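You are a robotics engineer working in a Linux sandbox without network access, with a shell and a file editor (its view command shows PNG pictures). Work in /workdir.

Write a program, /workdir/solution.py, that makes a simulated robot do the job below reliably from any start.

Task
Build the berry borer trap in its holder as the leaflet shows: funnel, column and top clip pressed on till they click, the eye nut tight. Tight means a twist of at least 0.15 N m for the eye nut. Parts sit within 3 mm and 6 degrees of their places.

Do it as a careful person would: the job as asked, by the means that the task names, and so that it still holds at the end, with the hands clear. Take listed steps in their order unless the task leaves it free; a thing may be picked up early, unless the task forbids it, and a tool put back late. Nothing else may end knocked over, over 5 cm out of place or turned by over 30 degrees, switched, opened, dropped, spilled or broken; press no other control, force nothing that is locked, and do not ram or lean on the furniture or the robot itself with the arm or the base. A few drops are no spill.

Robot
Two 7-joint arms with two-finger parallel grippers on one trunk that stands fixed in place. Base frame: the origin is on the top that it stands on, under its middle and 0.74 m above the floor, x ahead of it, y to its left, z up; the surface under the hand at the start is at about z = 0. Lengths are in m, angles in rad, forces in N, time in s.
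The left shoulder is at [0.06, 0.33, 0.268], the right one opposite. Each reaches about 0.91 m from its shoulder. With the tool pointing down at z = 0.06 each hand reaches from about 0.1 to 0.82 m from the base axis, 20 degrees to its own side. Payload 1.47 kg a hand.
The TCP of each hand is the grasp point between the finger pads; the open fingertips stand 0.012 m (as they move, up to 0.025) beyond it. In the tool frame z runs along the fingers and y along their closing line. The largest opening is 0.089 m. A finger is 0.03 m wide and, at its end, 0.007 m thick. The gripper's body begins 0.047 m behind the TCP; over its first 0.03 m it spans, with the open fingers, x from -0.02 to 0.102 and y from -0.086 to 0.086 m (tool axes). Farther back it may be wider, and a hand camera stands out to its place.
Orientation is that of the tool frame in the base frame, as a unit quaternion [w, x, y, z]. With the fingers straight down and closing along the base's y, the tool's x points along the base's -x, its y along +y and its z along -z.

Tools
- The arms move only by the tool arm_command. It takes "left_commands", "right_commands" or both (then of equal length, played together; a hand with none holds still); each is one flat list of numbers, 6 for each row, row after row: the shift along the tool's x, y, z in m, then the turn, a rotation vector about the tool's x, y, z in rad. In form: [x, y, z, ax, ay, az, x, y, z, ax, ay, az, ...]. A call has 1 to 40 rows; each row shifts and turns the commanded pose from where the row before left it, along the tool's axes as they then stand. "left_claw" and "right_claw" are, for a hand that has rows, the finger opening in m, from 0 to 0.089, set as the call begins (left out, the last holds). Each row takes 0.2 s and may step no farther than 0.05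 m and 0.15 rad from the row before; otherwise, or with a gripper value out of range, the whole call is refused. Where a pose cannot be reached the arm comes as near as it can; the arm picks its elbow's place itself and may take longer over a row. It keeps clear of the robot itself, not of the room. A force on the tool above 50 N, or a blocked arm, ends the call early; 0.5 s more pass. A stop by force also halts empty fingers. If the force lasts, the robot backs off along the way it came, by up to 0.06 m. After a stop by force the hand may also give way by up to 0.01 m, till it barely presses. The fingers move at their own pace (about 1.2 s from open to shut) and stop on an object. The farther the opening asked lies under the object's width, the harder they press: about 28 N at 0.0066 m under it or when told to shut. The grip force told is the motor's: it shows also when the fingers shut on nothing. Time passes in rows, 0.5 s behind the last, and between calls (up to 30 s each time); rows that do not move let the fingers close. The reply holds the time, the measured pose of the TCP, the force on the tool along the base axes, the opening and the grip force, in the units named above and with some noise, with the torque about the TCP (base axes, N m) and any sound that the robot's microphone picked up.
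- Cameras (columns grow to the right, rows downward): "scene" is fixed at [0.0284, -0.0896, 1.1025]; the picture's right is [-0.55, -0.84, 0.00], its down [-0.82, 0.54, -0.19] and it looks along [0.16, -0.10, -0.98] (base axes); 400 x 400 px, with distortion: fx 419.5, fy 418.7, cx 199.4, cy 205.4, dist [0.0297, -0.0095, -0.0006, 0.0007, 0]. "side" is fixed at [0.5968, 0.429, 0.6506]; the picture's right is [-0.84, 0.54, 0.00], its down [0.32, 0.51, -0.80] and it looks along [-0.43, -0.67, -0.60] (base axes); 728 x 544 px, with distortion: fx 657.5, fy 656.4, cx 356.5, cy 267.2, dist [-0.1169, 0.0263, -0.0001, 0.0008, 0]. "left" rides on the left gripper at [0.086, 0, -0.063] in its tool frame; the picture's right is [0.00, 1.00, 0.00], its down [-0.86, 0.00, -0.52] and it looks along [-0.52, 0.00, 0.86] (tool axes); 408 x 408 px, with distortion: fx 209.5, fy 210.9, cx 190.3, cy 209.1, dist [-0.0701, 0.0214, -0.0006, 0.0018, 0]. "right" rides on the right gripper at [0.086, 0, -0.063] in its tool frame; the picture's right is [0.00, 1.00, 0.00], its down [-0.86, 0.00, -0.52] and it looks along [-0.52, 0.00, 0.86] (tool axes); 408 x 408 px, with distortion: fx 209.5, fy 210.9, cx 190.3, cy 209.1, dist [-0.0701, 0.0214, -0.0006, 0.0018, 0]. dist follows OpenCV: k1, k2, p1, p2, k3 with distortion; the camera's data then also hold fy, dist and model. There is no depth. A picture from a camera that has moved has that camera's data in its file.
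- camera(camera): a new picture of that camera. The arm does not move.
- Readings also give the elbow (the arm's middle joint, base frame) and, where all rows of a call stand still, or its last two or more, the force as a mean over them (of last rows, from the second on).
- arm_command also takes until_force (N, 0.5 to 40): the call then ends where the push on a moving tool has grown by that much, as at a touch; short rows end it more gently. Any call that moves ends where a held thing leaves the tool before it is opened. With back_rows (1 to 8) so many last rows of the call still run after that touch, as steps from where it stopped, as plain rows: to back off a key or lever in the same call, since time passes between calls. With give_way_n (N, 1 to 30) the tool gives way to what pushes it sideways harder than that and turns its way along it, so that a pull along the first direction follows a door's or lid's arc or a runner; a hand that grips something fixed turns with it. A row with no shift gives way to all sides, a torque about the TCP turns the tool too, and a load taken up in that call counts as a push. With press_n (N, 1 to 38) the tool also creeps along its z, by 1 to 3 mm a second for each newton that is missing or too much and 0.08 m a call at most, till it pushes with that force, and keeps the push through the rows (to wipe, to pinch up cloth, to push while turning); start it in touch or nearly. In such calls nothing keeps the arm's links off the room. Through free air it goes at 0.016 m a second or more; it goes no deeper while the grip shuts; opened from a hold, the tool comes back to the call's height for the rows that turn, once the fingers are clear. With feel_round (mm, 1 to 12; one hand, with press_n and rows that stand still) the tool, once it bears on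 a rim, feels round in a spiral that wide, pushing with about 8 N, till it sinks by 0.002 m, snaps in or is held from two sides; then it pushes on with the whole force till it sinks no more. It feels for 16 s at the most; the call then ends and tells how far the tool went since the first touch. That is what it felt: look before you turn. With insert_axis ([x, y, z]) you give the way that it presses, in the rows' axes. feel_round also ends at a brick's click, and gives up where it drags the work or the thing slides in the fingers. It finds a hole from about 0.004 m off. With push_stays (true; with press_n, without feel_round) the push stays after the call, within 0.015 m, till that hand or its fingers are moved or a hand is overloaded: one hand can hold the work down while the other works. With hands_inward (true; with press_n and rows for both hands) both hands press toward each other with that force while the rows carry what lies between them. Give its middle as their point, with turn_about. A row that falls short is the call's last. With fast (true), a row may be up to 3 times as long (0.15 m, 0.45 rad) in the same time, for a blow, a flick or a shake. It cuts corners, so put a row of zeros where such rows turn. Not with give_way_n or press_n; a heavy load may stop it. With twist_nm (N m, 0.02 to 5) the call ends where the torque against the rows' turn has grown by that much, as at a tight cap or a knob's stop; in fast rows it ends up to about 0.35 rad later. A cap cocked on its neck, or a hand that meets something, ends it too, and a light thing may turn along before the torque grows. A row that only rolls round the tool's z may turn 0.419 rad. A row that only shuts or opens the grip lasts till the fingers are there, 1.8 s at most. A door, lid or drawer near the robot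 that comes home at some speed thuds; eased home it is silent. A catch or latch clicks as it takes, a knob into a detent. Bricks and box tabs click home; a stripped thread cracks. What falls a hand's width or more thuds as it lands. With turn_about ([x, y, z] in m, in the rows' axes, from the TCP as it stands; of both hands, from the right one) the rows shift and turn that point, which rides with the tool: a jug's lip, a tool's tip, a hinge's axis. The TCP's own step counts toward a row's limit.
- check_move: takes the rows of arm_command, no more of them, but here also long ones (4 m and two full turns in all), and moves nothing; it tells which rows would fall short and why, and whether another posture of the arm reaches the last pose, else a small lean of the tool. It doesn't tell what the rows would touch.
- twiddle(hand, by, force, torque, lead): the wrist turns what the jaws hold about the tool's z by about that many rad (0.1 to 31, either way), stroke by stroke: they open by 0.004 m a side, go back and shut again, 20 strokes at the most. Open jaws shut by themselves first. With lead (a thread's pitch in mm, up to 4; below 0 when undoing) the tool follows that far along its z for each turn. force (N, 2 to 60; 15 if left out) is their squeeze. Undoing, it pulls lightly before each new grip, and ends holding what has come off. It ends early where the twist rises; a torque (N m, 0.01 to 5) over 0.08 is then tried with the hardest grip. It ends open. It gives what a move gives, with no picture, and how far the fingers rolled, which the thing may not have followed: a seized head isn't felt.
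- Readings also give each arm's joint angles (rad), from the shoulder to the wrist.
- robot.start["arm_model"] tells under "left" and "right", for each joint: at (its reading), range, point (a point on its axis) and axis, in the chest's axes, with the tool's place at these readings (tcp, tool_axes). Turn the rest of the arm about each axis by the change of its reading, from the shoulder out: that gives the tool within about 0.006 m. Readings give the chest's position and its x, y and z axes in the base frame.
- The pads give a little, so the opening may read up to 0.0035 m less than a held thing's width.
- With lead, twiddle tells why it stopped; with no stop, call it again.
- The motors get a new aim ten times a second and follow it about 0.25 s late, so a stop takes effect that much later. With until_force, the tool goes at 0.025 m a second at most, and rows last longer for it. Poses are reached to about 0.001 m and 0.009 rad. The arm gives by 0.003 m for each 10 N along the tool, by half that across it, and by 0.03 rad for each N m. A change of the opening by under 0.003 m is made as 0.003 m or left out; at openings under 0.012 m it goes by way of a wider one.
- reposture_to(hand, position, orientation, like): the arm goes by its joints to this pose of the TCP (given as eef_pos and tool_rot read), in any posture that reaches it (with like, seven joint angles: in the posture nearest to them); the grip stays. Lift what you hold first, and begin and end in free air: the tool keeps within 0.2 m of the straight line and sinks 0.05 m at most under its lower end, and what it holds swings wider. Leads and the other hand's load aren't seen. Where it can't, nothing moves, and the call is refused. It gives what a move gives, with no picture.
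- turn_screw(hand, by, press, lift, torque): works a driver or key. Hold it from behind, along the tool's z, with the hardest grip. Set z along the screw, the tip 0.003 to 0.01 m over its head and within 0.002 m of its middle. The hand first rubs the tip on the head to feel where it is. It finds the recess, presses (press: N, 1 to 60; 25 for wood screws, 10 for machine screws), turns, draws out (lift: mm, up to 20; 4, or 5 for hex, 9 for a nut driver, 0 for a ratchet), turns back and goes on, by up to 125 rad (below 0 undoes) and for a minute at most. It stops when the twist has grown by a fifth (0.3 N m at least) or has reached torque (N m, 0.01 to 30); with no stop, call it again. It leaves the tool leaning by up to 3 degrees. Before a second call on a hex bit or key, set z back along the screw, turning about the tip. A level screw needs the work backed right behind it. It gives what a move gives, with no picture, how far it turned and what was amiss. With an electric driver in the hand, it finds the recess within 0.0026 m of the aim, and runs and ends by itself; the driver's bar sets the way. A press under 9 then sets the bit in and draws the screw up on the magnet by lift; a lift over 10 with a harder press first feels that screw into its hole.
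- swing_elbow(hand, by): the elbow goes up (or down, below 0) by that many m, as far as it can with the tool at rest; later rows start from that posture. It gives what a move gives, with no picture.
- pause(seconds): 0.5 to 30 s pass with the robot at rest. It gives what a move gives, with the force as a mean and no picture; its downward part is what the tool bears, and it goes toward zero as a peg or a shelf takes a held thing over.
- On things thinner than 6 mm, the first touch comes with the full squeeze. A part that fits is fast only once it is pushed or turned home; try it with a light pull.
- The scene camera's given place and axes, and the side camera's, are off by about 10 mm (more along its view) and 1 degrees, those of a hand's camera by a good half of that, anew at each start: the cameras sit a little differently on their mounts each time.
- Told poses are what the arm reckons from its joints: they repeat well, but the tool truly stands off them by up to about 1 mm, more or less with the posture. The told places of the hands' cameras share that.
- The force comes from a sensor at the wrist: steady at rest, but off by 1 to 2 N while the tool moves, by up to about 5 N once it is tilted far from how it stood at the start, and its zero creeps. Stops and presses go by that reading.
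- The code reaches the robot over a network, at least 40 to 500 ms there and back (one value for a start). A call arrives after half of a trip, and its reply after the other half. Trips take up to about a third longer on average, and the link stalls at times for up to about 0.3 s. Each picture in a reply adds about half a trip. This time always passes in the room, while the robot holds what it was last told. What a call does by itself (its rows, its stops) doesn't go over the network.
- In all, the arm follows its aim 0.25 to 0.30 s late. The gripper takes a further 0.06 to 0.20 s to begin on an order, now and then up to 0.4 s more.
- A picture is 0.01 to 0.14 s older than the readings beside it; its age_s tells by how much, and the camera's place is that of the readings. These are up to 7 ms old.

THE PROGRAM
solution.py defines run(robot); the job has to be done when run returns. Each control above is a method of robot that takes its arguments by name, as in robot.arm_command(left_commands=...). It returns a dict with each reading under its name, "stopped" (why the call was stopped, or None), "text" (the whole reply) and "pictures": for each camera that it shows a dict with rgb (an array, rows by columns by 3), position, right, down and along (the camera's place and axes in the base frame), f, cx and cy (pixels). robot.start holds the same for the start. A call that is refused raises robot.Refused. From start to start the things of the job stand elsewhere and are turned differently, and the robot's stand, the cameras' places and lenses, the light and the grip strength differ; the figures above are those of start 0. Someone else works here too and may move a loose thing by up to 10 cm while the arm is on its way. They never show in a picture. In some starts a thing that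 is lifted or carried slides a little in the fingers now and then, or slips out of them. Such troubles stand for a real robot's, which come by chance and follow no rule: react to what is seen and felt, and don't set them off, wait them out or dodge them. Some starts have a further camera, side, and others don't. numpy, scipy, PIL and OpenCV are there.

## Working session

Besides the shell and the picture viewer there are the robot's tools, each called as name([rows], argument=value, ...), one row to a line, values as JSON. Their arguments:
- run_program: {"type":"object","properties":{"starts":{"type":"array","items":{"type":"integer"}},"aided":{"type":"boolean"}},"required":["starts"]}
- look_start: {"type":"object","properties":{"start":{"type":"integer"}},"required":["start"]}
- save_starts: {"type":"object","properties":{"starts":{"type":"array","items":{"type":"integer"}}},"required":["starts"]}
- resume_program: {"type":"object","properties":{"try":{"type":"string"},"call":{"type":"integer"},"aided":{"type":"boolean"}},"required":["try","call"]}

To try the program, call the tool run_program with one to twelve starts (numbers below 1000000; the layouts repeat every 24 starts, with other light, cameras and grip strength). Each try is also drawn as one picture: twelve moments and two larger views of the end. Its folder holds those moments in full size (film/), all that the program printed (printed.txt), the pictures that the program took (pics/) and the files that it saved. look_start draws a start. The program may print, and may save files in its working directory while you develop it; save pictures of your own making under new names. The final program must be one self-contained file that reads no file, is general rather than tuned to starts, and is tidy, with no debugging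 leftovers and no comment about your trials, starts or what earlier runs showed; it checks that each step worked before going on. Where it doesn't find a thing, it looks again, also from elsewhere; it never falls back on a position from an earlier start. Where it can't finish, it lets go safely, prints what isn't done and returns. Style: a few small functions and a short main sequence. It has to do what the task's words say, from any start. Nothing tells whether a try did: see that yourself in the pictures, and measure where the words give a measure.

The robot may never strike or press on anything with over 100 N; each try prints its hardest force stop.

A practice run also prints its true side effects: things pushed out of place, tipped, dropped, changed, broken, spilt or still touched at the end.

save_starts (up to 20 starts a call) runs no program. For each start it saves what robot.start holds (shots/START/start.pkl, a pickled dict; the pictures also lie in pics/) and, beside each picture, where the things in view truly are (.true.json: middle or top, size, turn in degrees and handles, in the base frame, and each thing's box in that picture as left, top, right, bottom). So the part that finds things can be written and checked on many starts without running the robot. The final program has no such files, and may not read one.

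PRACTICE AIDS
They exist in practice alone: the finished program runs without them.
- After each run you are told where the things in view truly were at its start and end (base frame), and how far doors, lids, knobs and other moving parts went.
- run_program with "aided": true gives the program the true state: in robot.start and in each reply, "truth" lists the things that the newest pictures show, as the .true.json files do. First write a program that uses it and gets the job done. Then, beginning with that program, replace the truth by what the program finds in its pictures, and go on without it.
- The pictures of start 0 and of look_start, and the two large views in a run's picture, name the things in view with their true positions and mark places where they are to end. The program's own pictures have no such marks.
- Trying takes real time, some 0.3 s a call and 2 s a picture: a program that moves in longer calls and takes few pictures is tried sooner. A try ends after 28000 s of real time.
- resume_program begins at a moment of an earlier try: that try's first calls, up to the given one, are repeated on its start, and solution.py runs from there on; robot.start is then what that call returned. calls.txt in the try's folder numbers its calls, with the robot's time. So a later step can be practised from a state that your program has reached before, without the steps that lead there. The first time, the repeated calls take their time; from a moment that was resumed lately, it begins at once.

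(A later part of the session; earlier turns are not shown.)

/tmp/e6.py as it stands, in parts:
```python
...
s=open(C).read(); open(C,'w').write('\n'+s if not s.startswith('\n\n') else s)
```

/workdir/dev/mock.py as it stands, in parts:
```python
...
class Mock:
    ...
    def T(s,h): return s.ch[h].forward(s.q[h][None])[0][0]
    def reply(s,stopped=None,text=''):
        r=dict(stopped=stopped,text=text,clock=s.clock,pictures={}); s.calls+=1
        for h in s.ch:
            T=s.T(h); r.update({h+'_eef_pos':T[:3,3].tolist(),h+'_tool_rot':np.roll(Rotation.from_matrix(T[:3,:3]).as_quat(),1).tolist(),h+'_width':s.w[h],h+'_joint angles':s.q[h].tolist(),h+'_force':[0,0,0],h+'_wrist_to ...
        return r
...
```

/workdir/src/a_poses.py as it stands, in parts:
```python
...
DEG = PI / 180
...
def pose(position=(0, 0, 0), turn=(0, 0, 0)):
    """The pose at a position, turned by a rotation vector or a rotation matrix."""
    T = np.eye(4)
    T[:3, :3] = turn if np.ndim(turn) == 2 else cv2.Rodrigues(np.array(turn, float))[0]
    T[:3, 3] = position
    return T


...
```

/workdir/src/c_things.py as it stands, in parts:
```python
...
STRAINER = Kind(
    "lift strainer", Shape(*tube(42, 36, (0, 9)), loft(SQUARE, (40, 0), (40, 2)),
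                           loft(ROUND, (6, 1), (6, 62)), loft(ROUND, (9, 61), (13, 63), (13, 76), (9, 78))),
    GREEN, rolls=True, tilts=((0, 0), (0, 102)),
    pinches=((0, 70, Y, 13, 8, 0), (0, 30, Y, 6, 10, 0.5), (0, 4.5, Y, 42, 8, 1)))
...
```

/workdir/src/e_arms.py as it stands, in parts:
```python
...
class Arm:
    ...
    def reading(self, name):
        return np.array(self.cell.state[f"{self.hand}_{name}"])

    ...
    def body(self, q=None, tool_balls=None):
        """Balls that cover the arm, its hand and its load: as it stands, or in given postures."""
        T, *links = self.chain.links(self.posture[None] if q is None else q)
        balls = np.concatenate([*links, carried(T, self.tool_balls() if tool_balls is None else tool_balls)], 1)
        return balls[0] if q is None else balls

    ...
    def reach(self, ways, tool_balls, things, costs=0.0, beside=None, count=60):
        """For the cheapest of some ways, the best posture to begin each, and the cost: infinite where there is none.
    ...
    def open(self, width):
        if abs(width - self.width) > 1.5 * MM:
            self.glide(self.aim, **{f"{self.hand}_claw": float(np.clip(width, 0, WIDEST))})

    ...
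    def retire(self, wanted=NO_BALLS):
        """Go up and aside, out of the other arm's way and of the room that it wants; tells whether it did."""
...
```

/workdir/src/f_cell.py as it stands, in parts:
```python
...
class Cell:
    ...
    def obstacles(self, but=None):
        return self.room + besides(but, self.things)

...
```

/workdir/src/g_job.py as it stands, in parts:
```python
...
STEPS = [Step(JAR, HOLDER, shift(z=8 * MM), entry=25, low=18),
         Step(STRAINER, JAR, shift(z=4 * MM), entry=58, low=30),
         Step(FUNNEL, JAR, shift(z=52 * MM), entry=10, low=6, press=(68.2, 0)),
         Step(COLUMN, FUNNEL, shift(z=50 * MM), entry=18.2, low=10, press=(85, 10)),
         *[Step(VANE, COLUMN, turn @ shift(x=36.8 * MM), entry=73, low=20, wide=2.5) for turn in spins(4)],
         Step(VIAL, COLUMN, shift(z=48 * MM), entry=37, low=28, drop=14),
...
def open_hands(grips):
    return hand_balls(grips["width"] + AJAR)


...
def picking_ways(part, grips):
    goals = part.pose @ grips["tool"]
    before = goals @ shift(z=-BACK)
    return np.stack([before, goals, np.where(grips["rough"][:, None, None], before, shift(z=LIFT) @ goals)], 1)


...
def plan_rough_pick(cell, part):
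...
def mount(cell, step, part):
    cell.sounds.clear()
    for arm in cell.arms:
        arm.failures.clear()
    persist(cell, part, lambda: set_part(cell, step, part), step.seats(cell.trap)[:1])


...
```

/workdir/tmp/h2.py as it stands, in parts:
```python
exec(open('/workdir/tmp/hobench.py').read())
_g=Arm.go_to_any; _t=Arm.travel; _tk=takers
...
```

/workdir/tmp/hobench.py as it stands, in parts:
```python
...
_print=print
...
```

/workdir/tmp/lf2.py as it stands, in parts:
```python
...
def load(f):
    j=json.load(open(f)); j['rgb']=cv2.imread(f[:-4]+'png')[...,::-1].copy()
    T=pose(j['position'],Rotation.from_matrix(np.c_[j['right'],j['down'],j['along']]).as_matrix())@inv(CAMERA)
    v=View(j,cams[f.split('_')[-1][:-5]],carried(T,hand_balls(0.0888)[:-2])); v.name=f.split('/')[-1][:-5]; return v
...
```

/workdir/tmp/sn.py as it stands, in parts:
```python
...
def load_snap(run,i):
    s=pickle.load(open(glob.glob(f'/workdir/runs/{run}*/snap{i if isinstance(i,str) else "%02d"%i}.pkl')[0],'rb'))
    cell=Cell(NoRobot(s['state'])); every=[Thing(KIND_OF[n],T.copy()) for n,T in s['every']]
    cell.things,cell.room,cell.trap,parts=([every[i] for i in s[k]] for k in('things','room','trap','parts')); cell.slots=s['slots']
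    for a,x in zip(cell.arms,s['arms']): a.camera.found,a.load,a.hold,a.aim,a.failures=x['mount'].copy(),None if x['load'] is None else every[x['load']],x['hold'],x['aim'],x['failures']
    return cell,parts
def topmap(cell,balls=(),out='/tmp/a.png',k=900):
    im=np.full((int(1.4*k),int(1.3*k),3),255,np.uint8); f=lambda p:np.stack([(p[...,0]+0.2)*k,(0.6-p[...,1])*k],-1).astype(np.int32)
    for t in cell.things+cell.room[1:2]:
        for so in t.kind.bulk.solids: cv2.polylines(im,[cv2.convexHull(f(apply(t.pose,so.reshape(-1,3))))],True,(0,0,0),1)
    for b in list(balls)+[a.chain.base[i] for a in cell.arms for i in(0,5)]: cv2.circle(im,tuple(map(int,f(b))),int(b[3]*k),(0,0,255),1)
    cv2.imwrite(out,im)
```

```bash
cd /workdir && cat tmp/m2.py; echo ------; cat tmp/hobench.py; echo -----; cat dev/mock.py; echo ----; cat tmp/sn.py; echo ----; cat tmp/dropbench.py; cat build.sh; cat tmp/ed.py
```

```text
exec(open('/workdir/tmp/sn.py').read())
for n in (10,34,202,226,250,274,298,418, 12,204,228,252,276,300,420, 52,220,244,268,292,412,8,200,416):
    if os.path.isdir(f'/workdir/shots/{n}'):
        th=truth_things([t for f in glob.glob(f'/workdir/shots/{n}/pics/*.true.json') for t in json.load(open(f))['things']])
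        print(n,[(t.name[-3:],t.middle[:2].round(2).tolist()) for t in th if t.kind in(NUT,FUNNEL,LEAFLET)])
cell,parts=load_snap('055_start418',11); nut=[p for p in parts if p.kind is NUT][0]
for a in cell.arms: a.failures=[]
def show(part,p):
    c,arm,g=p; T=part.pose@g['tool']; print(round(c,2),arm.hand,len(g),np.unique(T[:,:3,2].round(1),axis=0).tolist()[:6])
show(nut,plan_pick(cell,STEPS[11],nut)); show(nut,plan_rough_pick(cell,nut))
cell,parts=load_snap('055_start420',1); s=[p for p in parts if p.kind is STRAINER][0]; s.pose=pose((-0.111,-0.012,0),124*DEG*Z)
for a in cell.arms: a.failures=[]
show(s,plan_pick(cell,STEPS[1],s)); show(s,plan_rough_pick(cell,s))
------
# mock mount of dropped parts with slips
exec(open('/workdir/tmp/dropbench.py').read().split("if __name__")[0])
exec(open('/workdir/dev/mock.py').read().split("class View")[0])
class View:
    def __init__(s,T,mount,balls): s.pose=T; s.eye=T[:3,3]
Cell.see_again=lambda *a:True
def is_seated(*a): return True
def see_load(cell,arm,views):
    if SL['n']>0 and SL['rng'].random()<0.7:
        SL['n']-=1; r=SL['rng']; c=shift(z=tip_depth(arm.reading('width'))-0.005)
        arm.hold=c@shift(r.normal()*0.003,0,abs(r.normal())*0.002)@spin(Y,r.normal()*0.3)@inv(c)@arm.hold; arm.load.pose=arm.tool@arm.hold; LOG.append('slip')
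    return True
Cell.see_load=see_load
def seek(cell,t,places=()):
    t.pose=pose(t.middle*[1,1,0])@spin(Z,SL['rng'].uniform(0,7))@t.kind.rests[SL['rng'].integers(len(t.kind.rests))]; cell.things.append(t)
Cell.seek=seek
_grasp,_pd=grasp,put_down
def grasp(arm,part,grip):
    arm.cell.robot.next_width=grip['width']; _grasp(arm,part,grip); arm.cell.robot.next_width=0; LOG.append(arm.hand[0].upper())
def put_down(cell,arm):
    p=arm.load; _pd(cell,arm); LOG.append('down')
    if min(abs(lean_of(p.pose)-lean_of(r)) for r in p.kind.rests)>0.05: cell.things.remove(p); seek(cell,p)
_print=print
def print(*a,**k): LOG.append('['+str(a[0]).replace('the ','')+']')
def setup(seed):
    global LOG,SL
    cell,step,part,near=scene(seed); m=Mock(0); m.start=cell.state; LOG=[]; SL=dict(n=seed%3,rng=np.random.default_rng(seed))
    for a in cell.arms: h=a.hand; m.ch[h]=a.chain; m.q[h]=a.posture; m.w[h]=float(a.reading('width')); m.cmd[h]=m.T(h)
    cell.robot=m; cell.state.update(m.reply())
    for a in cell.arms: a.aim=a.tool
    return cell,step,part,near
if sys.argv[0].endswith('hobench.py'):
  for seed in eval(sys.argv[1]):
    cell,step,part,near=setup(seed); t=time.time(); info=f"{seed} {part.name} {lean_of(part.pose)/DEG:.0f}"
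    try: mount(cell,step,part)
    except Trouble as e: LOG.append('FAILED')
    if any('[' in l and 'open' not in l for l in LOG) or time.time()-t>60: _print(info,f'{time.time()-t:.0f}s',' '.join(LOG).replace(part.name+' ',''),flush=True)
-----
# kinematic stand-in for the robot, with an oracle for sight (offline only)
class Refused(Exception): pass
class Mock:
    Refused=Refused
    def __init__(s,n):
        s.start=pickle.load(open(f'/workdir/shots/{n}/start.pkl','rb')); s.n=n
        s.ch={h:Chain(s.start,h) for h in('left','right')}; s.q={h:np.array(s.start[h+'_joint angles']) for h in s.ch}
        s.w={h:0.0888 for h in s.ch}; s.cmd={h:s.T(h) for h in s.ch}; s.calls=0; s.clock=0; s.pics=0; s.next_width=0; s.floor=None; s.reps=0
    def T(s,h): return s.ch[h].forward(s.q[h][None])[0][0]
    def reply(s,stopped=None,text=''):
        r=dict(stopped=stopped,text=text,clock=s.clock,pictures={}); s.calls+=1
        for h in s.ch:
            T=s.T(h); r.update({h+'_eef_pos':T[:3,3].tolist(),h+'_tool_rot':np.roll(Rotation.from_matrix(T[:3,:3]).as_quat(),1).tolist(),h+'_width':s.w[h],h+'_joint angles':s.q[h].tolist(),h+'_force':[0,0,0],h+'_wrist_torque':[0,0,0],h+'_finger_force':0})
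        return r
    def arm_command(s,**k):
        text=''; stopped=None
        for h in s.ch:
            if h+'_claw' in k: s.w[h]=k[h+'_claw'] or s.next_width; s.clock+=0.4
            rows=np.reshape(k.get(h+'_commands',[]),(-1,6)); assert len(rows)<=40
            P=pose(k.get('turn_about',(0,0,0)))
            for row in rows:
                assert np.linalg.norm(row[:3])<=0.05 and np.linalg.norm(row[3:])<=(0.419 if not row[3:5].any() else 0.15),row
                s.cmd[h]=s.cmd[h]@P@pose(row[:3],row[3:])@inv(P); s.q[h]=np.clip(s.ch[h].solve(s.cmd[h][None],s.q[h][None],3)[0][0],s.ch[h].low,s.ch[h].high); s.clock+=0.2
        s.clock+=0.8
        if k.get('until_force',0)>20 or k.get('press_n',0)>20: text='heard: snap'
        if 'twist_nm' in k:
            s.strokes=getattr(s,'strokes',0)+1
            if s.strokes>3: stopped='torque'
        return s.reply(stopped,text)
    def reposture_to(s,hand,position,orientation,like):
        s.clock+=1+np.abs(s.q[hand]-like).max()/0.9; s.reps+=1
        s.q[hand]=np.array(like); s.cmd[hand]=s.T(hand); return s.reply()
    def camera(s,camera):
        s.pics+=1; T=s.T(camera)@CAMERA
        return dict(pictures={camera:T},stopped=None,text='')
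class View:
    def __init__(s,T,mount,balls): s.pose=T; s.eye=T[:3,3]
def fit(*a,**k): pass
_travel=Arm.go_to_any
def snapshot(cell):
    every=list({id(t):t for t in cell.things+cell.room+cell.trap}.values()); ix=lambda ts:[every.index(t) for t in ts]
    return dict(every=[(t.name,t.pose.copy()) for t in every],things=ix(cell.things),room=ix(cell.room),trap=ix(cell.trap),slots=cell.slots,state={k:v for k,v in cell.state.items() if k!='pictures'},
                arms=[dict(load=every.index(a.load) if a.load else None,hold=a.hold,aim=a.aim) for a in cell.arms])
def _t(s,ways,costs=0.0,beside=None,tool_balls=None):
    t=time.time(); sn=snapshot(s.cell); r=_travel(s,ways,costs,beside,tool_balls); who=sys._getframe(1).f_code.co_name
    if (r is None and who!='present') or time.time()-t>6:
        LOG.append(f"[{'slow' if r is not None else 'FAIL'} {who} {time.time()-t:.0f}]")
        pickle.dump(dict(sn,hand=s.hand,args=(ways,costs,beside,tool_balls),n=s.cell.robot.n,who=who),open(f'/tmp/fails/{s.cell.robot.n:02d}_{len(LOG):02d}.pkl','wb'))
    return r
Arm.go_to_any=_t
def load_fail(f):
    s=pickle.load(open(f,'rb')); K={v.name:v for v in KINDS}; m=Mock(s['n']); m.start=s['state']
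    for h in m.ch: m.q[h]=np.array(s['state'][h+'_joint angles']); m.w[h]=s['state'][h+'_width']; m.cmd[h]=m.T(h)
    cell=Cell(m); every=[Thing(K[n],T.copy()) for n,T in s['every']]; cell.things,cell.room,cell.trap=([every[i] for i in s[k]] for k in('things','room','trap'))
    for a,x in zip(cell.arms,s['arms']): a.load,a.hold,a.aim=None if x['load'] is None else every[x['load']],x['hold'],x['aim']
    return s,cell,cell.arms[s['hand']=='right']
def search(t,*a,**k): return agreement(t)[0] if t.kind is ROW else 0.5
def agreement(t,*a,**k): return [0.5-np.linalg.norm(t.middle-[x for x in TRUTH if x.kind is t.kind][0].middle)]
def best_views(t,v,o): return v*2
def find_on_bench(kind,views,others,rests): return 0.5,[t for t in TRUTH if t.kind is kind][0]
_grasp=grasp
def grasp(arm,part,grip):
    goal=part.pose@grip['tool']; arm.cell.robot.next_width=grip['width']; _grasp(arm,part,grip); arm.cell.robot.next_width=0
    LOG.append(f"{part.name[-4:]}:{arm.hand[0]}{lean_of(goal,-Z)/DEG:.0f}/{lean_of(inv(part.pose)@goal,-Z)/DEG:.0f}"+(f"c{grip['cost']:.1f}" if grip['cost']>0 else ''))
def holder_of(th):
    # a free place in the middle, as the truth does not list the holder
    best=[]
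    for x in np.arange(0.22,0.52,0.01):
        for y in np.arange(-0.25,0.02,0.01):
            best.append((min(room_among(np.array([[x,y,0.02,0.0]]),th,0.2),0.1)-0.1*np.hypot(x-0.3,y+0.13),x,y))
    _,x,y=max(best); return Thing(HOLDER,shift(x,y)@pose(turn=[t for t in th if t.kind is LEAFLET][0].pose[:3,:3]))
def mock_run(n,alter=None):
    global TRUTH,LOG
    TRUTH=shot_truth(n); LOG=[]; TRUTH.append(Thing(HOLDER,pickle.load(open('/workdir/dev/holders.pkl','rb'))[n%24][0])); TRUTH.append(Thing(ROW,[t for t in TRUTH if t.kind is RACK][0].pose@shift(y=0.018)))
    if alter: alter(TRUTH)
    m=Mock(n); t=time.time(); run(m); print(n,'calls',m.calls,'reps',m.reps,'pics',m.pics,'sim',round(m.clock),'cpu',round(time.time()-t),' '.join(LOG),flush=True)
def usual_sightings(kind,views,others): yield find_on_bench(kind,views,others,None)
Camera.balance=Cell.adjust=lambda *a:None
def _cal(s,arm,holder,views):
    for _ in range(2): views+=s.look_at(holder.middle,0.2,1.0,[views[-1].eye-holder.middle],[arm])
Cell.calibrate=_cal
def _seek(cell,t,places=()): cell.things.append(t); return t
Cell.seek=_seek
----
exec(open('/workdir/tmp/cs.py').read().split("if __name__")[0])
def load_snap(run,i):
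    s=pickle.load(open(glob.glob(f'/workdir/runs/{run}*/snap{i if isinstance(i,str) else "%02d"%i}.pkl')[0],'rb'))
    cell=Cell(NoRobot(s['state'])); every=[Thing(KIND_OF[n],T.copy()) for n,T in s['every']]
    cell.things,cell.room,cell.trap,parts=([every[i] for i in s[k]] for k in('things','room','trap','parts')); cell.slots=s['slots']
    for a,x in zip(cell.arms,s['arms']): a.camera.found,a.load,a.hold,a.aim,a.failures=x['mount'].copy(),None if x['load'] is None else every[x['load']],x['hold'],x['aim'],x['failures']
    return cell,parts
def topmap(cell,balls=(),out='/tmp/a.png',k=900):
    im=np.full((int(1.4*k),int(1.3*k),3),255,np.uint8); f=lambda p:np.stack([(p[...,0]+0.2)*k,(0.6-p[...,1])*k],-1).astype(np.int32)
    for t in cell.things+cell.room[1:2]:
        for so in t.kind.bulk.solids: cv2.polylines(im,[cv2.convexHull(f(apply(t.pose,so.reshape(-1,3))))],True,(0,0,0),1)
    for b in list(balls)+[a.chain.base[i] for a in cell.arms for i in(0,5)]: cv2.circle(im,tuple(map(int,f(b))),int(b[3]*k),(0,0,255),1)
    cv2.imwrite(out,im)
----
exec(open('/workdir/tmp/sn.py').read())
RUNS=['029_start103','029_start104','029_start105','029_start108','029_start109','029_start110','029_start111','029_start112','029_start5','030_start115','030_start116']
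def scene(seed):
    rng=np.random.default_rng(seed); i=[0,1,2,3,4,6,8,9,10,11][seed%10]
    cell,parts=load_snap(RUNS[rng.integers(len(RUNS))],i); step=STEPS[i]
    parts=sorted(parts,key=lambda p:[s.kind for s in STEPS].index(p.kind)); part=next(p for p in parts if p.kind is step.kind and p not in cell.trap)
    for a in cell.arms: a.failures=[]
    kind=part.kind; obst=cell.obstacles(part)[1:]; bases=np.vstack([a.chain.base for a in cell.arms])
    pts=np.c_[kind.shape.edges[0],np.zeros(len(kind.shape.edges[0]))][::3]
    def room(T): b=carried(T,pts); return min([room_among(b,[o],0.05)+o.kind.berth for o in obst]+[room_between(b,bases)])
    while True:
        s=rng.random(); p=(s*part.middle+(1-s)*cell.trap[0].middle+rng.normal(size=3)*0.12)*[1,1,0]
        if p[0]<-0.05: continue
        rest=spin(Z,rng.uniform(0,7))@kind.rests[rng.integers(len(kind.rests))]
        if room(pose(p)@rest)<0: continue
        d=rng.normal(size=3)*[1,1,0]*0.08  # it rolls on till it meets something
        n=int(np.linalg.norm(d)/0.002)+1
        for k in range(n):
            if room(pose(p+d/n)@rest)<0: break
            p=p+d/n
        part.pose=pose(p)@rest
        b=carried(part.pose,pts); near=min([(room_among(b,[o],0.2)+o.kind.berth,o.name) for o in obst]+[(room_between(b,bases),'base')])
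        return cell,step,part,near
if __name__=='__main__' and sys.argv[0].endswith('dropbench.py'):
    bad=0;seeds=eval(sys.argv[1])
    for seed in seeds:
        cell,step,part,near=scene(seed); t=time.time()
        c,arm,grips=plan_pick(cell,step,part)
        if not len(grips):
            bad+=1; t=time.time(); c2,_,g2=plan_rough_pick(cell,part)
            print(seed,part.name,'lean',round(lean_of(part.pose)/DEG),(part.middle*1000).round(),near[1],round(float(near[0])*1000),'| rough:',len(g2),round(c2,1),round(time.time()-t,1),flush=True)
    print('bad',bad,'of',len(seeds))
#!/bin/bash
# usage: build.sh [final | "python lines" [extra files]]
cd /workdir; cat src/[a-y]_*.py > solution.py
if [ "$1" != final ]; then cat dev/harness.py >> solution.py; for f in "${@:2}"; do cat $f >> solution.py; done; echo "$1" >> solution.py; fi
python3 -c "import solution" && wc -l solution.py; rm -rf __pycache__
def sub(p,a,b):
    s=open(p).read(); assert s.count(a)==1,(p,a,s.count(a)); open(p,'w').write(s.replace(a,b))
def between_(p,a,b,new):
    s=open(p).read(); assert s.count(a)==1,(p,a,s.count(a)); i=s.index(a); j=s.index(b,i+1) if b else len(s); open(p,'w').write(s[:i]+new+s[j:])
A,B,C,D,E,F,G=['/workdir/src/'+f for f in 'a_poses.py b_shapes.py c_things.py d_sight.py e_arms.py f_cell.py g_job.py'.split()]
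```

```bash
cd /workdir && export OMP_NUM_THREADS=1 OPENBLAS_NUM_THREADS=1 && cat runs/053_start420*/printed.txt | head -30; tail -60 runs/053_start420*/calls.txt | cut -c1-220; cat tmp/cs.py | head -30
```

```text
the right hand got no hold of the lift strainer
the lift strainer is not where it was
the lift strainer could not be picked
the lift strainer could not be picked
the lift strainer could not be picked
the lift strainer could not be picked
the lift strainer could not be picked
the lift strainer could not be picked
the lift strainer could not be picked
the lift strainer could not be picked
Stopped: the lift strainer could not be handled. Not done: lift strainer, funnel, column, vane, vane, vane, vane, lure vial, top clip, rain roof, eye nut.
87 191.2 s reposture_to
88 193.9 s reposture_to
89 196.2 s reposture_to
90 196.4 s camera
91 198.1 s reposture_to
92 198.3 s camera
93 200.9 s reposture_to
94 203.3 s reposture_to
95 204.9 s reposture_to
96 206.2 s reposture_to
97 209.6 s reposture_to
98 209.8 s camera
99 211.5 s reposture_to
100 211.7 s camera
101 217.4 s reposture_to
102 217.7 s camera
103 221.9 s reposture_to
104 224.3 s reposture_to
105 225.7 s reposture_to
106 228.6 s reposture_to
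107 228.8 s camera
108 230.8 s reposture_to
109 236.3 s reposture_to
110 236.4 s camera
111 244.9 s arm_command
112 246.5 s reposture_to
113 253.2 s arm_command
114 255.9 s reposture_to
115 264.5 s reposture_to
116 271.5 s reposture_to
117 278.7 s reposture_to
118 286.4 s reposture_to
119 292.5 s reposture_to
120 300.1 s reposture_to
121 305.8 s reposture_to
122 313.2 s reposture_to
123 319.8 s reposture_to
124 326.6 s reposture_to
125 332.8 s reposture_to
126 340.1 s reposture_to
127 346.0 s reposture_to
128 353.0 s reposture_to
129 359.7 s reposture_to
130 366.8 s reposture_to
131 372.9 s reposture_to
132 379.5 s reposture_to
133 385.5 s reposture_to
134 392.1 s reposture_to
135 398.4 s reposture_to
136 405.1 s reposture_to
137 411.6 s reposture_to
138 418.4 s reposture_to
139 424.6 s reposture_to
140 431.4 s reposture_to
141 437.2 s reposture_to
142 442.9 s reposture_to
143 449.1 s reposture_to
144 456.4 s reposture_to
145 459.4 s reposture_to
146 460.4 s reposture_to
# view cases: cs.py RUN case [case...]
exec(open('/workdir/tmp/base2.py').read())
KIND_OF={v.name:v for v in KINDS}
BC={}
class NoRobot:
    def __init__(s,st): s.start=st
def load_case(run,i,which='before'):
    d=pickle.load(open(glob.glob(f'/workdir/runs/{run}*/case{i:03d}.pkl')[0],'rb')); s=d[which]
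    cell=Cell(NoRobot(s['state'])); every=[Thing(KIND_OF[n],T.copy()) for n,T in s['every']]
    cell.things,cell.room,cell.trap,parts,extra=([every[i] for i in s[k]] for k in('things','room','trap','parts','extra')); cell.slots=s['slots']
    for a,x in zip(cell.arms,s['arms']): a.camera.found,a.load,a.hold,a.aim=x['mount'].copy(),None if x['load'] is None else every[x['load']],x['hold'],x['aim']
    views=[View(dict(r,rgb=cv2.imdecode(r['png'],1)),cell.arms[r['arm']].camera,r['balls']) for r in d['views']]
    for v,r,dr in zip(views,d['views'],d['drifts']): v.drift.found=dr if which=='after' else r['drift']
    for k,(a,x) in enumerate(zip(cell.arms,s['arms'])):
        if x.get('bench') is not None: a.camera.bench_colour=x['bench']
        elif i==0: a.camera.balance(views[:8]); BC[run,k]=a.camera.bench_colour
        else:
            if (run,k) not in BC and glob.glob(f'/workdir/runs/{run}*/case000.pkl'): load_case(run,0)
            a.camera.bench_colour=BC.get((run,k),np.array([4.7,0.1,0.17]))
    return d,cell,extra[0],views
def tiles(cell,part,views,label='',size=400,raw=False,span=1.0):
    ims=[]
    for v in views:
        r=max(18,span*(part.kind.shape.radius+0.02)*210/np.linalg.norm(v.eye-part.middle)); r=min(r,200)
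        ths=[] if raw else list({id(t):t for t in cell.trap+[part]}.values())
        ims.append(cv2.resize(overlay(v,ths,cell.things,scale=size/2/r,crop=(part.middle,r),label=label),(size,size)))
    return ims
if __name__=='__main__' and sys.argv[0].endswith('cs.py'):
    ims=[]; raw='raw' in sys.argv; args=[a for a in sys.argv[2:] if a!='raw']
    for i in args:
```

```bash
cd /workdir && export OMP_NUM_THREADS=1 OPENBLAS_NUM_THREADS=1 && cat > tmp/m3.py <<'EOF'
import sys; sys.argv=['x']
exec(open('/workdir/tmp/hobench.py').read().split("if sys.argv[0].endswith('hobench")[0])
def attach(cell):
    global LOG,SL
    m=Mock(0); m.start=cell.state; LOG=[]; SL=dict(n=0,rng=np.random.default_rng(0))
    for a in cell.arms: h=a.hand; m.ch[h]=a.chain; m.q[h]=a.posture; m.w[h]=float(a.reading('width')); m.cmd[h]=m.T(h); a.failures=[]
    cell.robot=m; cell.state.update(m.reply())
    for a in cell.arms: a.aim=a.tool
if __name__=='__main__':
    cell,parts=load_snap('055_start420',1); s=[p for p in parts if p.kind is STRAINER][0]; s.pose=pose((-0.111,-0.012,0),124*DEG*Z)
    attach(cell)
    _print([a.chain.points[0] for a in cell.arms])
    c,arm,g=plan_rough_pick(cell,s); ways=picking_ways(s,g); _print(c,arm.hand,len(g))
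    q,tot=arm.reach(ways,open_hands(g),cell.obstacles(),g['cost']); _print(tot)
    q,tot=arm.reach(ways,open_hands(g),cell.obstacles(s),g['cost']); _print(tot,q.round(2), ways[:,1,:3,2].round(2), g['width'])
    topmap(cell,arm.body(q[:1])[0])
EOF
mkdir -p /tmp/fails; python3 tmp/m3.py
```

```text
[array([0.0599, 0.33  , 0.2682]), array([ 0.0599, -0.33  ,  0.2682])]
1.3442304385041501 right 6
[1.8782 2.3113 1.5399 1.5709 1.3442 2.0815]
[1.8782 2.3113 1.5399 1.5709 1.3442 2.0815] [[ 2.1   0.39  0.6   2.25 -0.91  1.4   2.78]
 [ 2.14  0.42  0.6   2.21 -0.89  1.43  2.79]
 [ 2.52  0.09  0.    2.42 -0.65  1.01  2.46]
 [ 2.54 -0.02  0.    2.58 -0.8   0.89  2.36]
 [ 2.47 -0.16  0.    2.74 -0.99  0.73  2.23]
 [ 2.51 -0.3   0.    3.06 -1.86  0.72  2.66]] [[ 0.68  0.39 -0.62]
 [ 0.68  0.39 -0.62]
 [ 0.49  0.28 -0.83]
 [ 0.4   0.4  -0.83]
 [ 0.28  0.49 -0.83]
 [ 0.    0.78 -0.62]] [0.043  0.0421 0.0426 0.0435 0.0489 0.0527]
```

View /tmp/a.png

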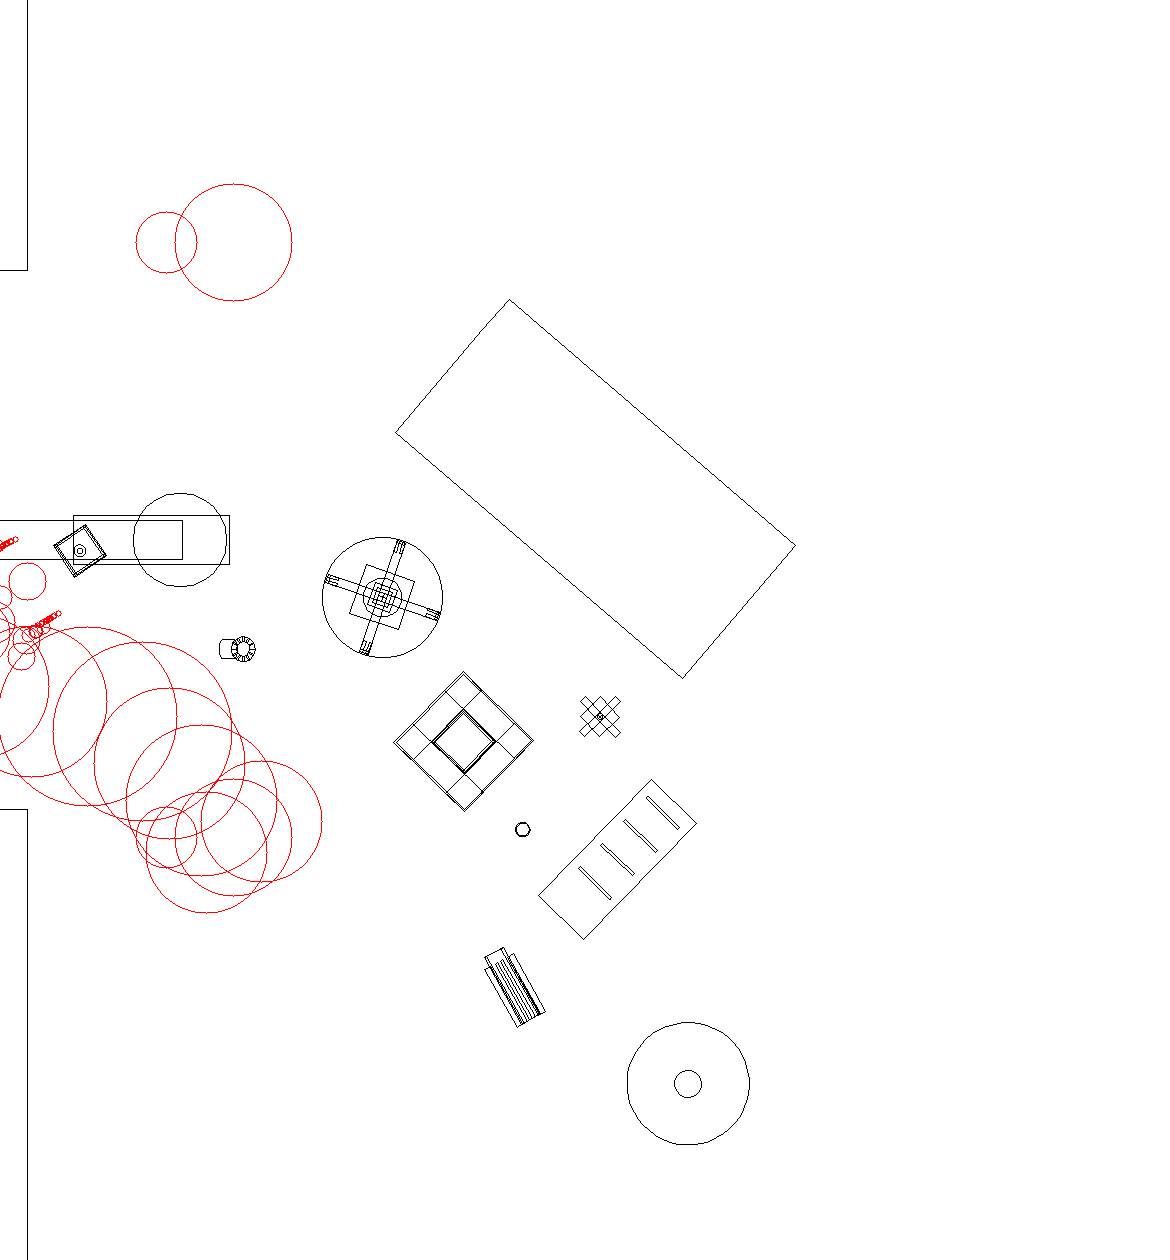

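```bash
cd /workdir && ls runs/053_start420*/ runs/053_start420*/pics | head -80; ls runs | tail -8
```

```text
runs/053_start420/:
calls.txt
film
film.png
pics
printed.txt
solution.py

runs/053_start420/pics:
000_left.json
000_left.png
000_right.json
000_right.png
000_scene.json
000_scene.png
000_side.json
000_side.png
005_left.json
005_left.png
007_right.json
007_right.png
010_left.json
010_left.png
012_right.json
012_right.png
015_left.json
015_left.png
017_right.json
017_right.png
020_left.json
020_left.png
023_right.json
023_right.png
028_left.json
028_left.png
031_left.json
031_left.png
037_right.json
037_right.png
039_right.json
039_right.png
042_right.json
042_right.png
044_right.json
044_right.png
046_right.json
046_right.png
050_right.json
050_right.png
058_left.json
058_left.png
061_left.json
061_left.png
070_left.json
070_left.png
078_right.json
078_right.png
079_left.json
079_left.png
082_right.json
082_right.png
085_right.json
085_right.png
086_left.json
086_left.png
092_left.json
092_left.png
093_right.json
093_right.png
101_right.json
101_right.png
113_right.json
113_right.png
115_right.json
115_right.png
122_left.json
122_left.png
124_left.json
124_left.png
126_left.json
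053_start419
053_start420
053_start421
053_start422
053_start423
055_start416
055_start418
055_start420
```

```bash
cd /workdir && ls runs/053_start420/pics/*.png | tail -22 | tr '\n' ' '; python3 - <<'EOF'
import cv2,glob,numpy as np
fs=sorted(glob.glob('/workdir/runs/053_start420/pics/*.png'))[-20:]
ims=[cv2.putText(cv2.resize(cv2.imread(f),(400,400)),f.split('/')[-1],(5,20),0,0.6,(0,0,255),2) for f in fs]
cv2.imwrite('/tmp/a.png',np.vstack([np.hstack(ims[i:i+5]) for i in range(0,20,5)]))
EOF
```

```text
runs/053_start420/pics/042_right.png runs/053_start420/pics/044_right.png runs/053_start420/pics/046_right.png runs/053_start420/pics/050_right.png runs/053_start420/pics/058_left.png runs/053_start420/pics/061_left.png runs/053_start420/pics/070_left.png runs/053_start420/pics/078_right.png runs/053_start420/pics/079_left.png runs/053_start420/pics/082_right.png runs/053_start420/pics/085_right.png runs/053_start420/pics/086_left.png runs/053_start420/pics/092_left.png runs/053_start420/pics/093_right.png runs/053_start420/pics/101_right.png runs/053_start420/pics/113_right.png runs/053_start420/pics/115_right.png runs/053_start420/pics/122_left.png runs/053_start420/pics/124_left.png runs/053_start420/pics/126_left.png runs/053_start420/pics/132_right.png runs/053_start420/pics/136_right.png 
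```

View /tmp/a.png

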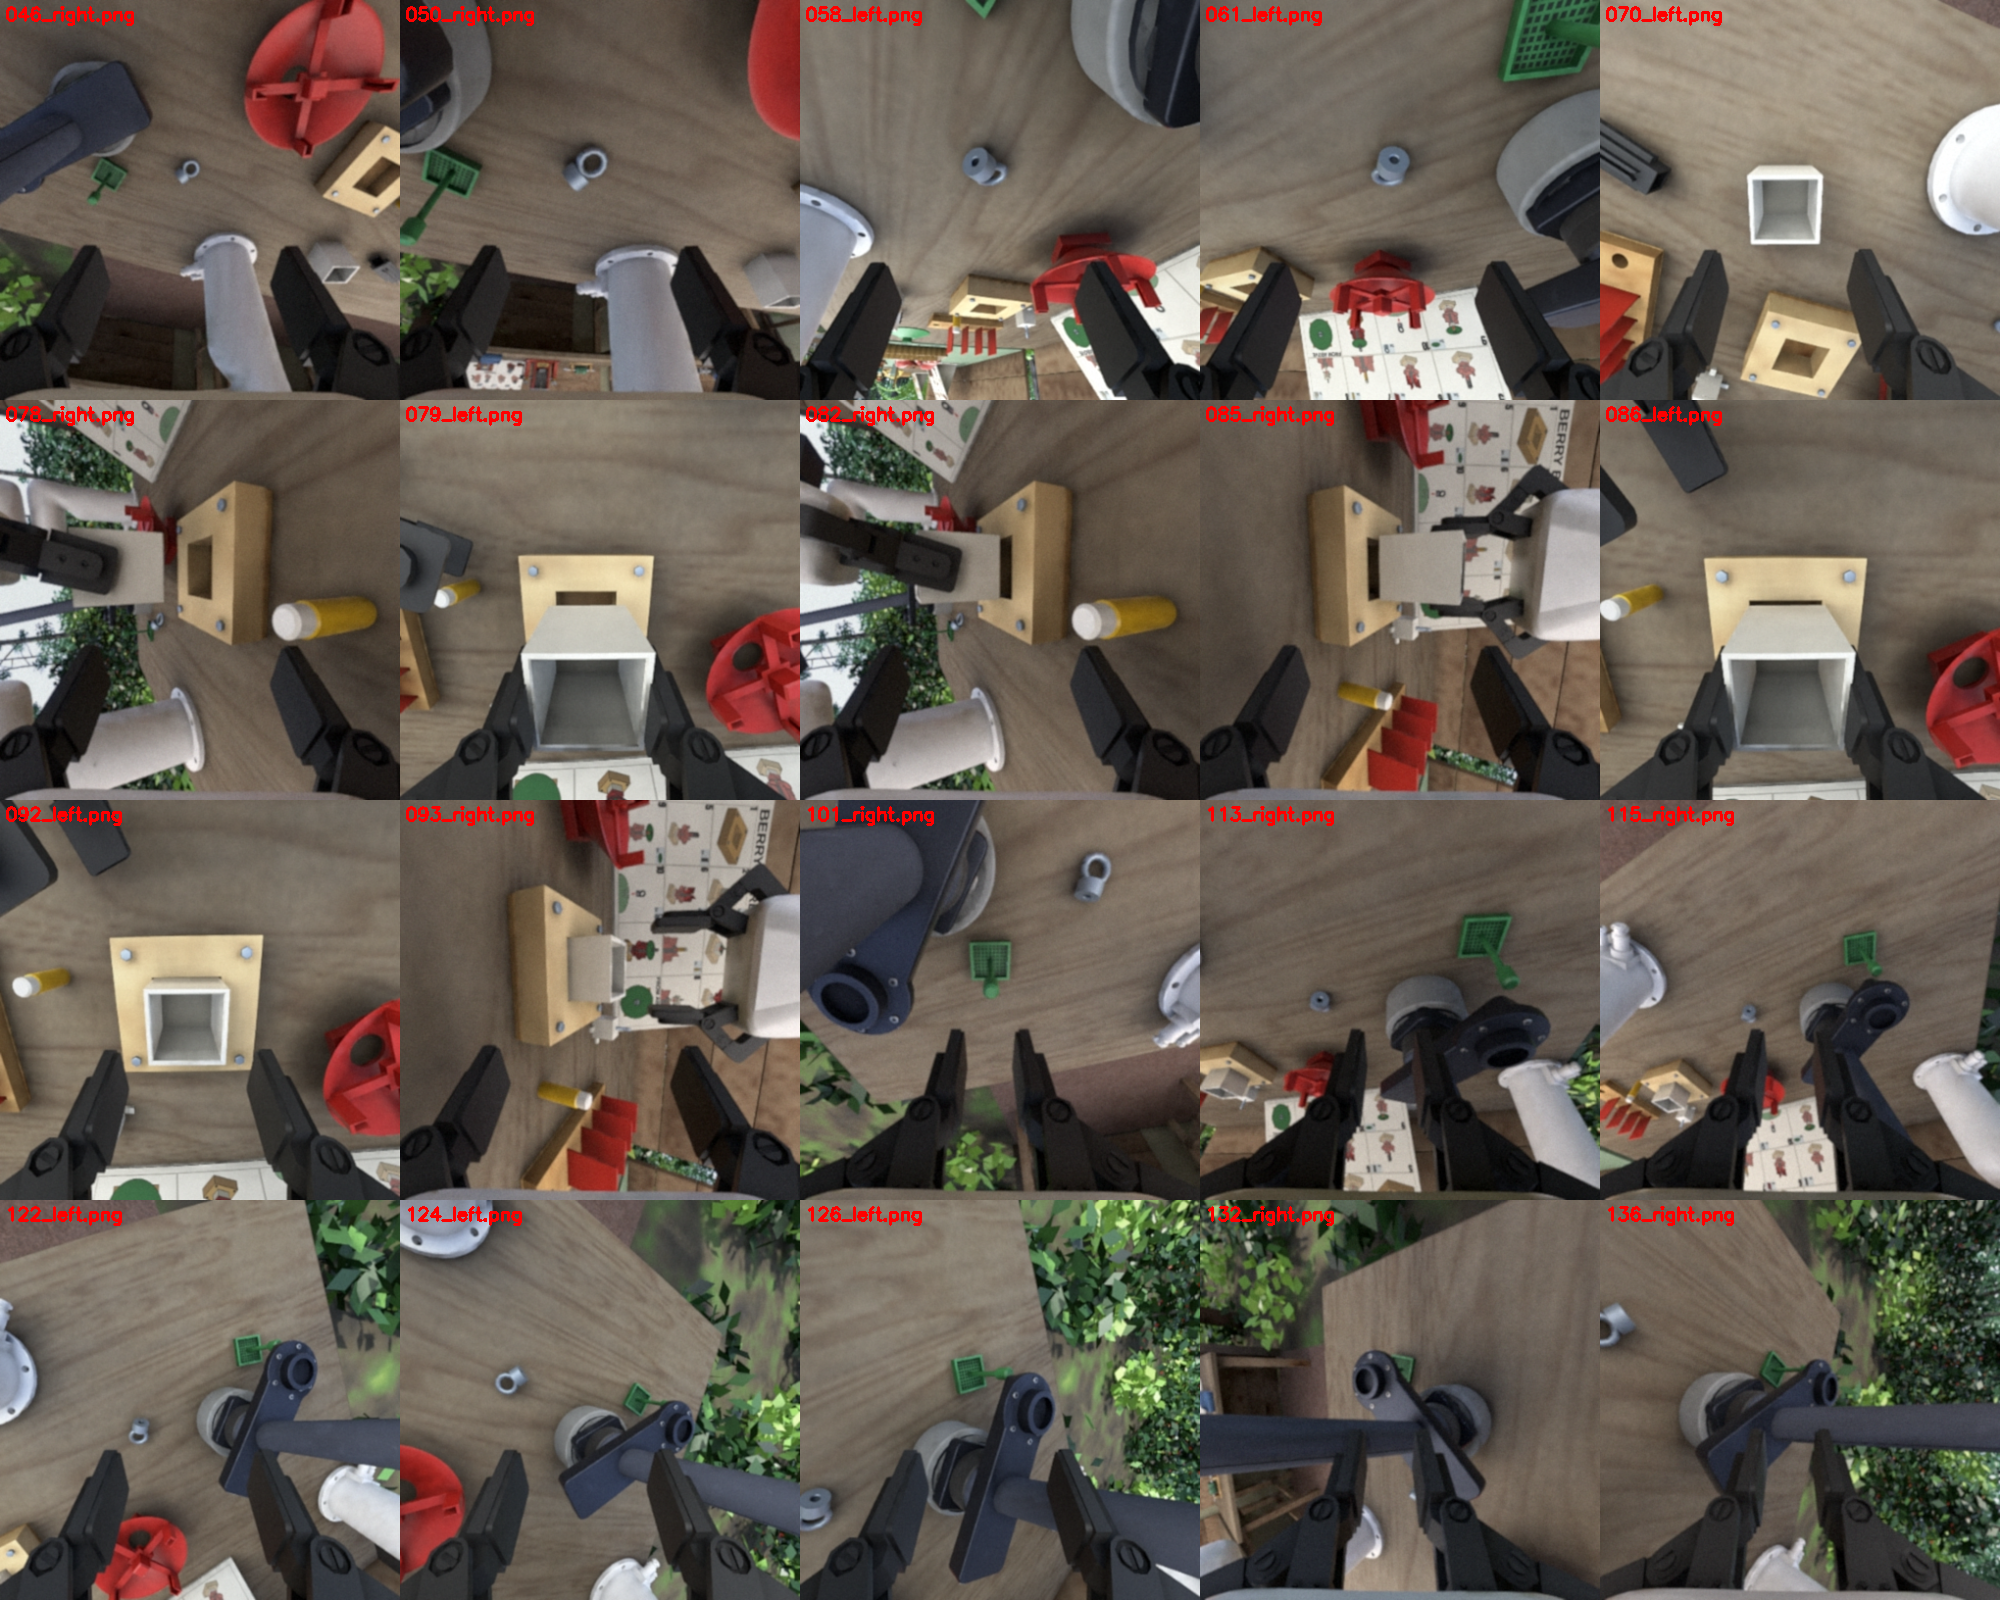

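```bash
cd /workdir && export OMP_NUM_THREADS=1 OPENBLAS_NUM_THREADS=1 && cat > tmp/m4.py <<'EOF'
exec(open('/workdir/tmp/m3.py').read().split("if __name__")[0])
cell,parts=load_snap('055_start420',1); s=[p for p in parts if p.kind is STRAINER][0]; s.pose=pose((-0.111,-0.012,0),124*DEG*Z)
attach(cell)
_print([ (t.name,t.pose[:3,3].round(2),t.pose[:3,1].round(2)) for t in cell.room])
for f in ('113_right','115_right','132_right','136_right'):
    j=json.load(open(f'/workdir/runs/053_start420/pics/{f}.json')); _print(f,np.round(j['position'],3),np.round(j['along'],2))
for a in cell.arms: a.retire()
t=time.time()
try: mount(cell,STEPS[1],s)
except Trouble as e: LOG.append('FAILED')
_print(LOG,time.time()-t)
EOF
python3 tmp/m4.py; ls shots | wc -l; ls runs/*/snap01.pkl | cut -d/ -f2 | tr '\n' ' '; grep -c . runs/055_start418/calls.txt; grep -i -c refus runs/055_start418/calls.txt;  grep -i -c refus runs/055_start418/trace.txt
```

```text
[('bench', array([0., 0., 0.]), array([0., 1., 0.])), ('whatever is behind the shoulders', array([0., 0., 0.]), array([0., 1., 0.])), ('wall', array([ 0.3 ,  0.35, -0.  ]), array([ 0.65,  0.76, -0.  ]))]
113_right [-0.156 -0.143  0.192] [ 0.63  0.36 -0.69]
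115_right [-0.176 -0.146  0.285] [ 0.54  0.22 -0.81]
132_right [0.023 0.124 0.281] [-0.33 -0.54 -0.78]
136_right [ 0.11  -0.105  0.232] [-0.65  0.43 -0.62]
['[lift strainer could not be picked]', '[lift strainer could not be picked]', '[lift strainer could not be picked]', '[lift strainer could not be picked]', '[lift strainer could not be picked]', '[lift strainer could not be picked]', '[lift strainer could not be picked]', '[lift strainer could not be picked]', '[lift strainer could not be picked]', '[lift strainer could not be picked]', 'FAILED'] 210.52029466629028
153
019_start1 020_start1 020_start3 022_start3 022_start5 026_start0 026_start1 026_start2 026_start5 026_start6 026_start8 029_start103 029_start104 029_start105 029_start106 029_start107 029_start108 029_start109 029_start110 029_start111 029_start112 029_start5 029_start6 030_start113 030_start114 030_start115 030_start116 031_start117 031_start118 031_start119 031_start120 031_start121 031_start122 031_start123 031_start124 031_start125 031_start126 031_start127 031_start128 034_start129 034_start130 034_start131 034_start133 034_start134 034_start135 034_start136 034_start137 034_start138 034_start139 034_start140 035_start142 035_start143 035_start144 035_start145 035_start147 035_start149 035_start150 035_start151 035_start160 035_start165 041_start142 041_start146 041_start147 041_start212 041_start217 041_start224 041_start254 041_start268 041_start276 041_start282 041_start290 041_start302 042_start152 042_start153 042_start154 042_start155 042_start157 042_start158 042_start159 042_start161 042_start162 042_start163 042_start164 042_start170 044_start405 055_start416 055_start418 055_start420 565
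0
168
```

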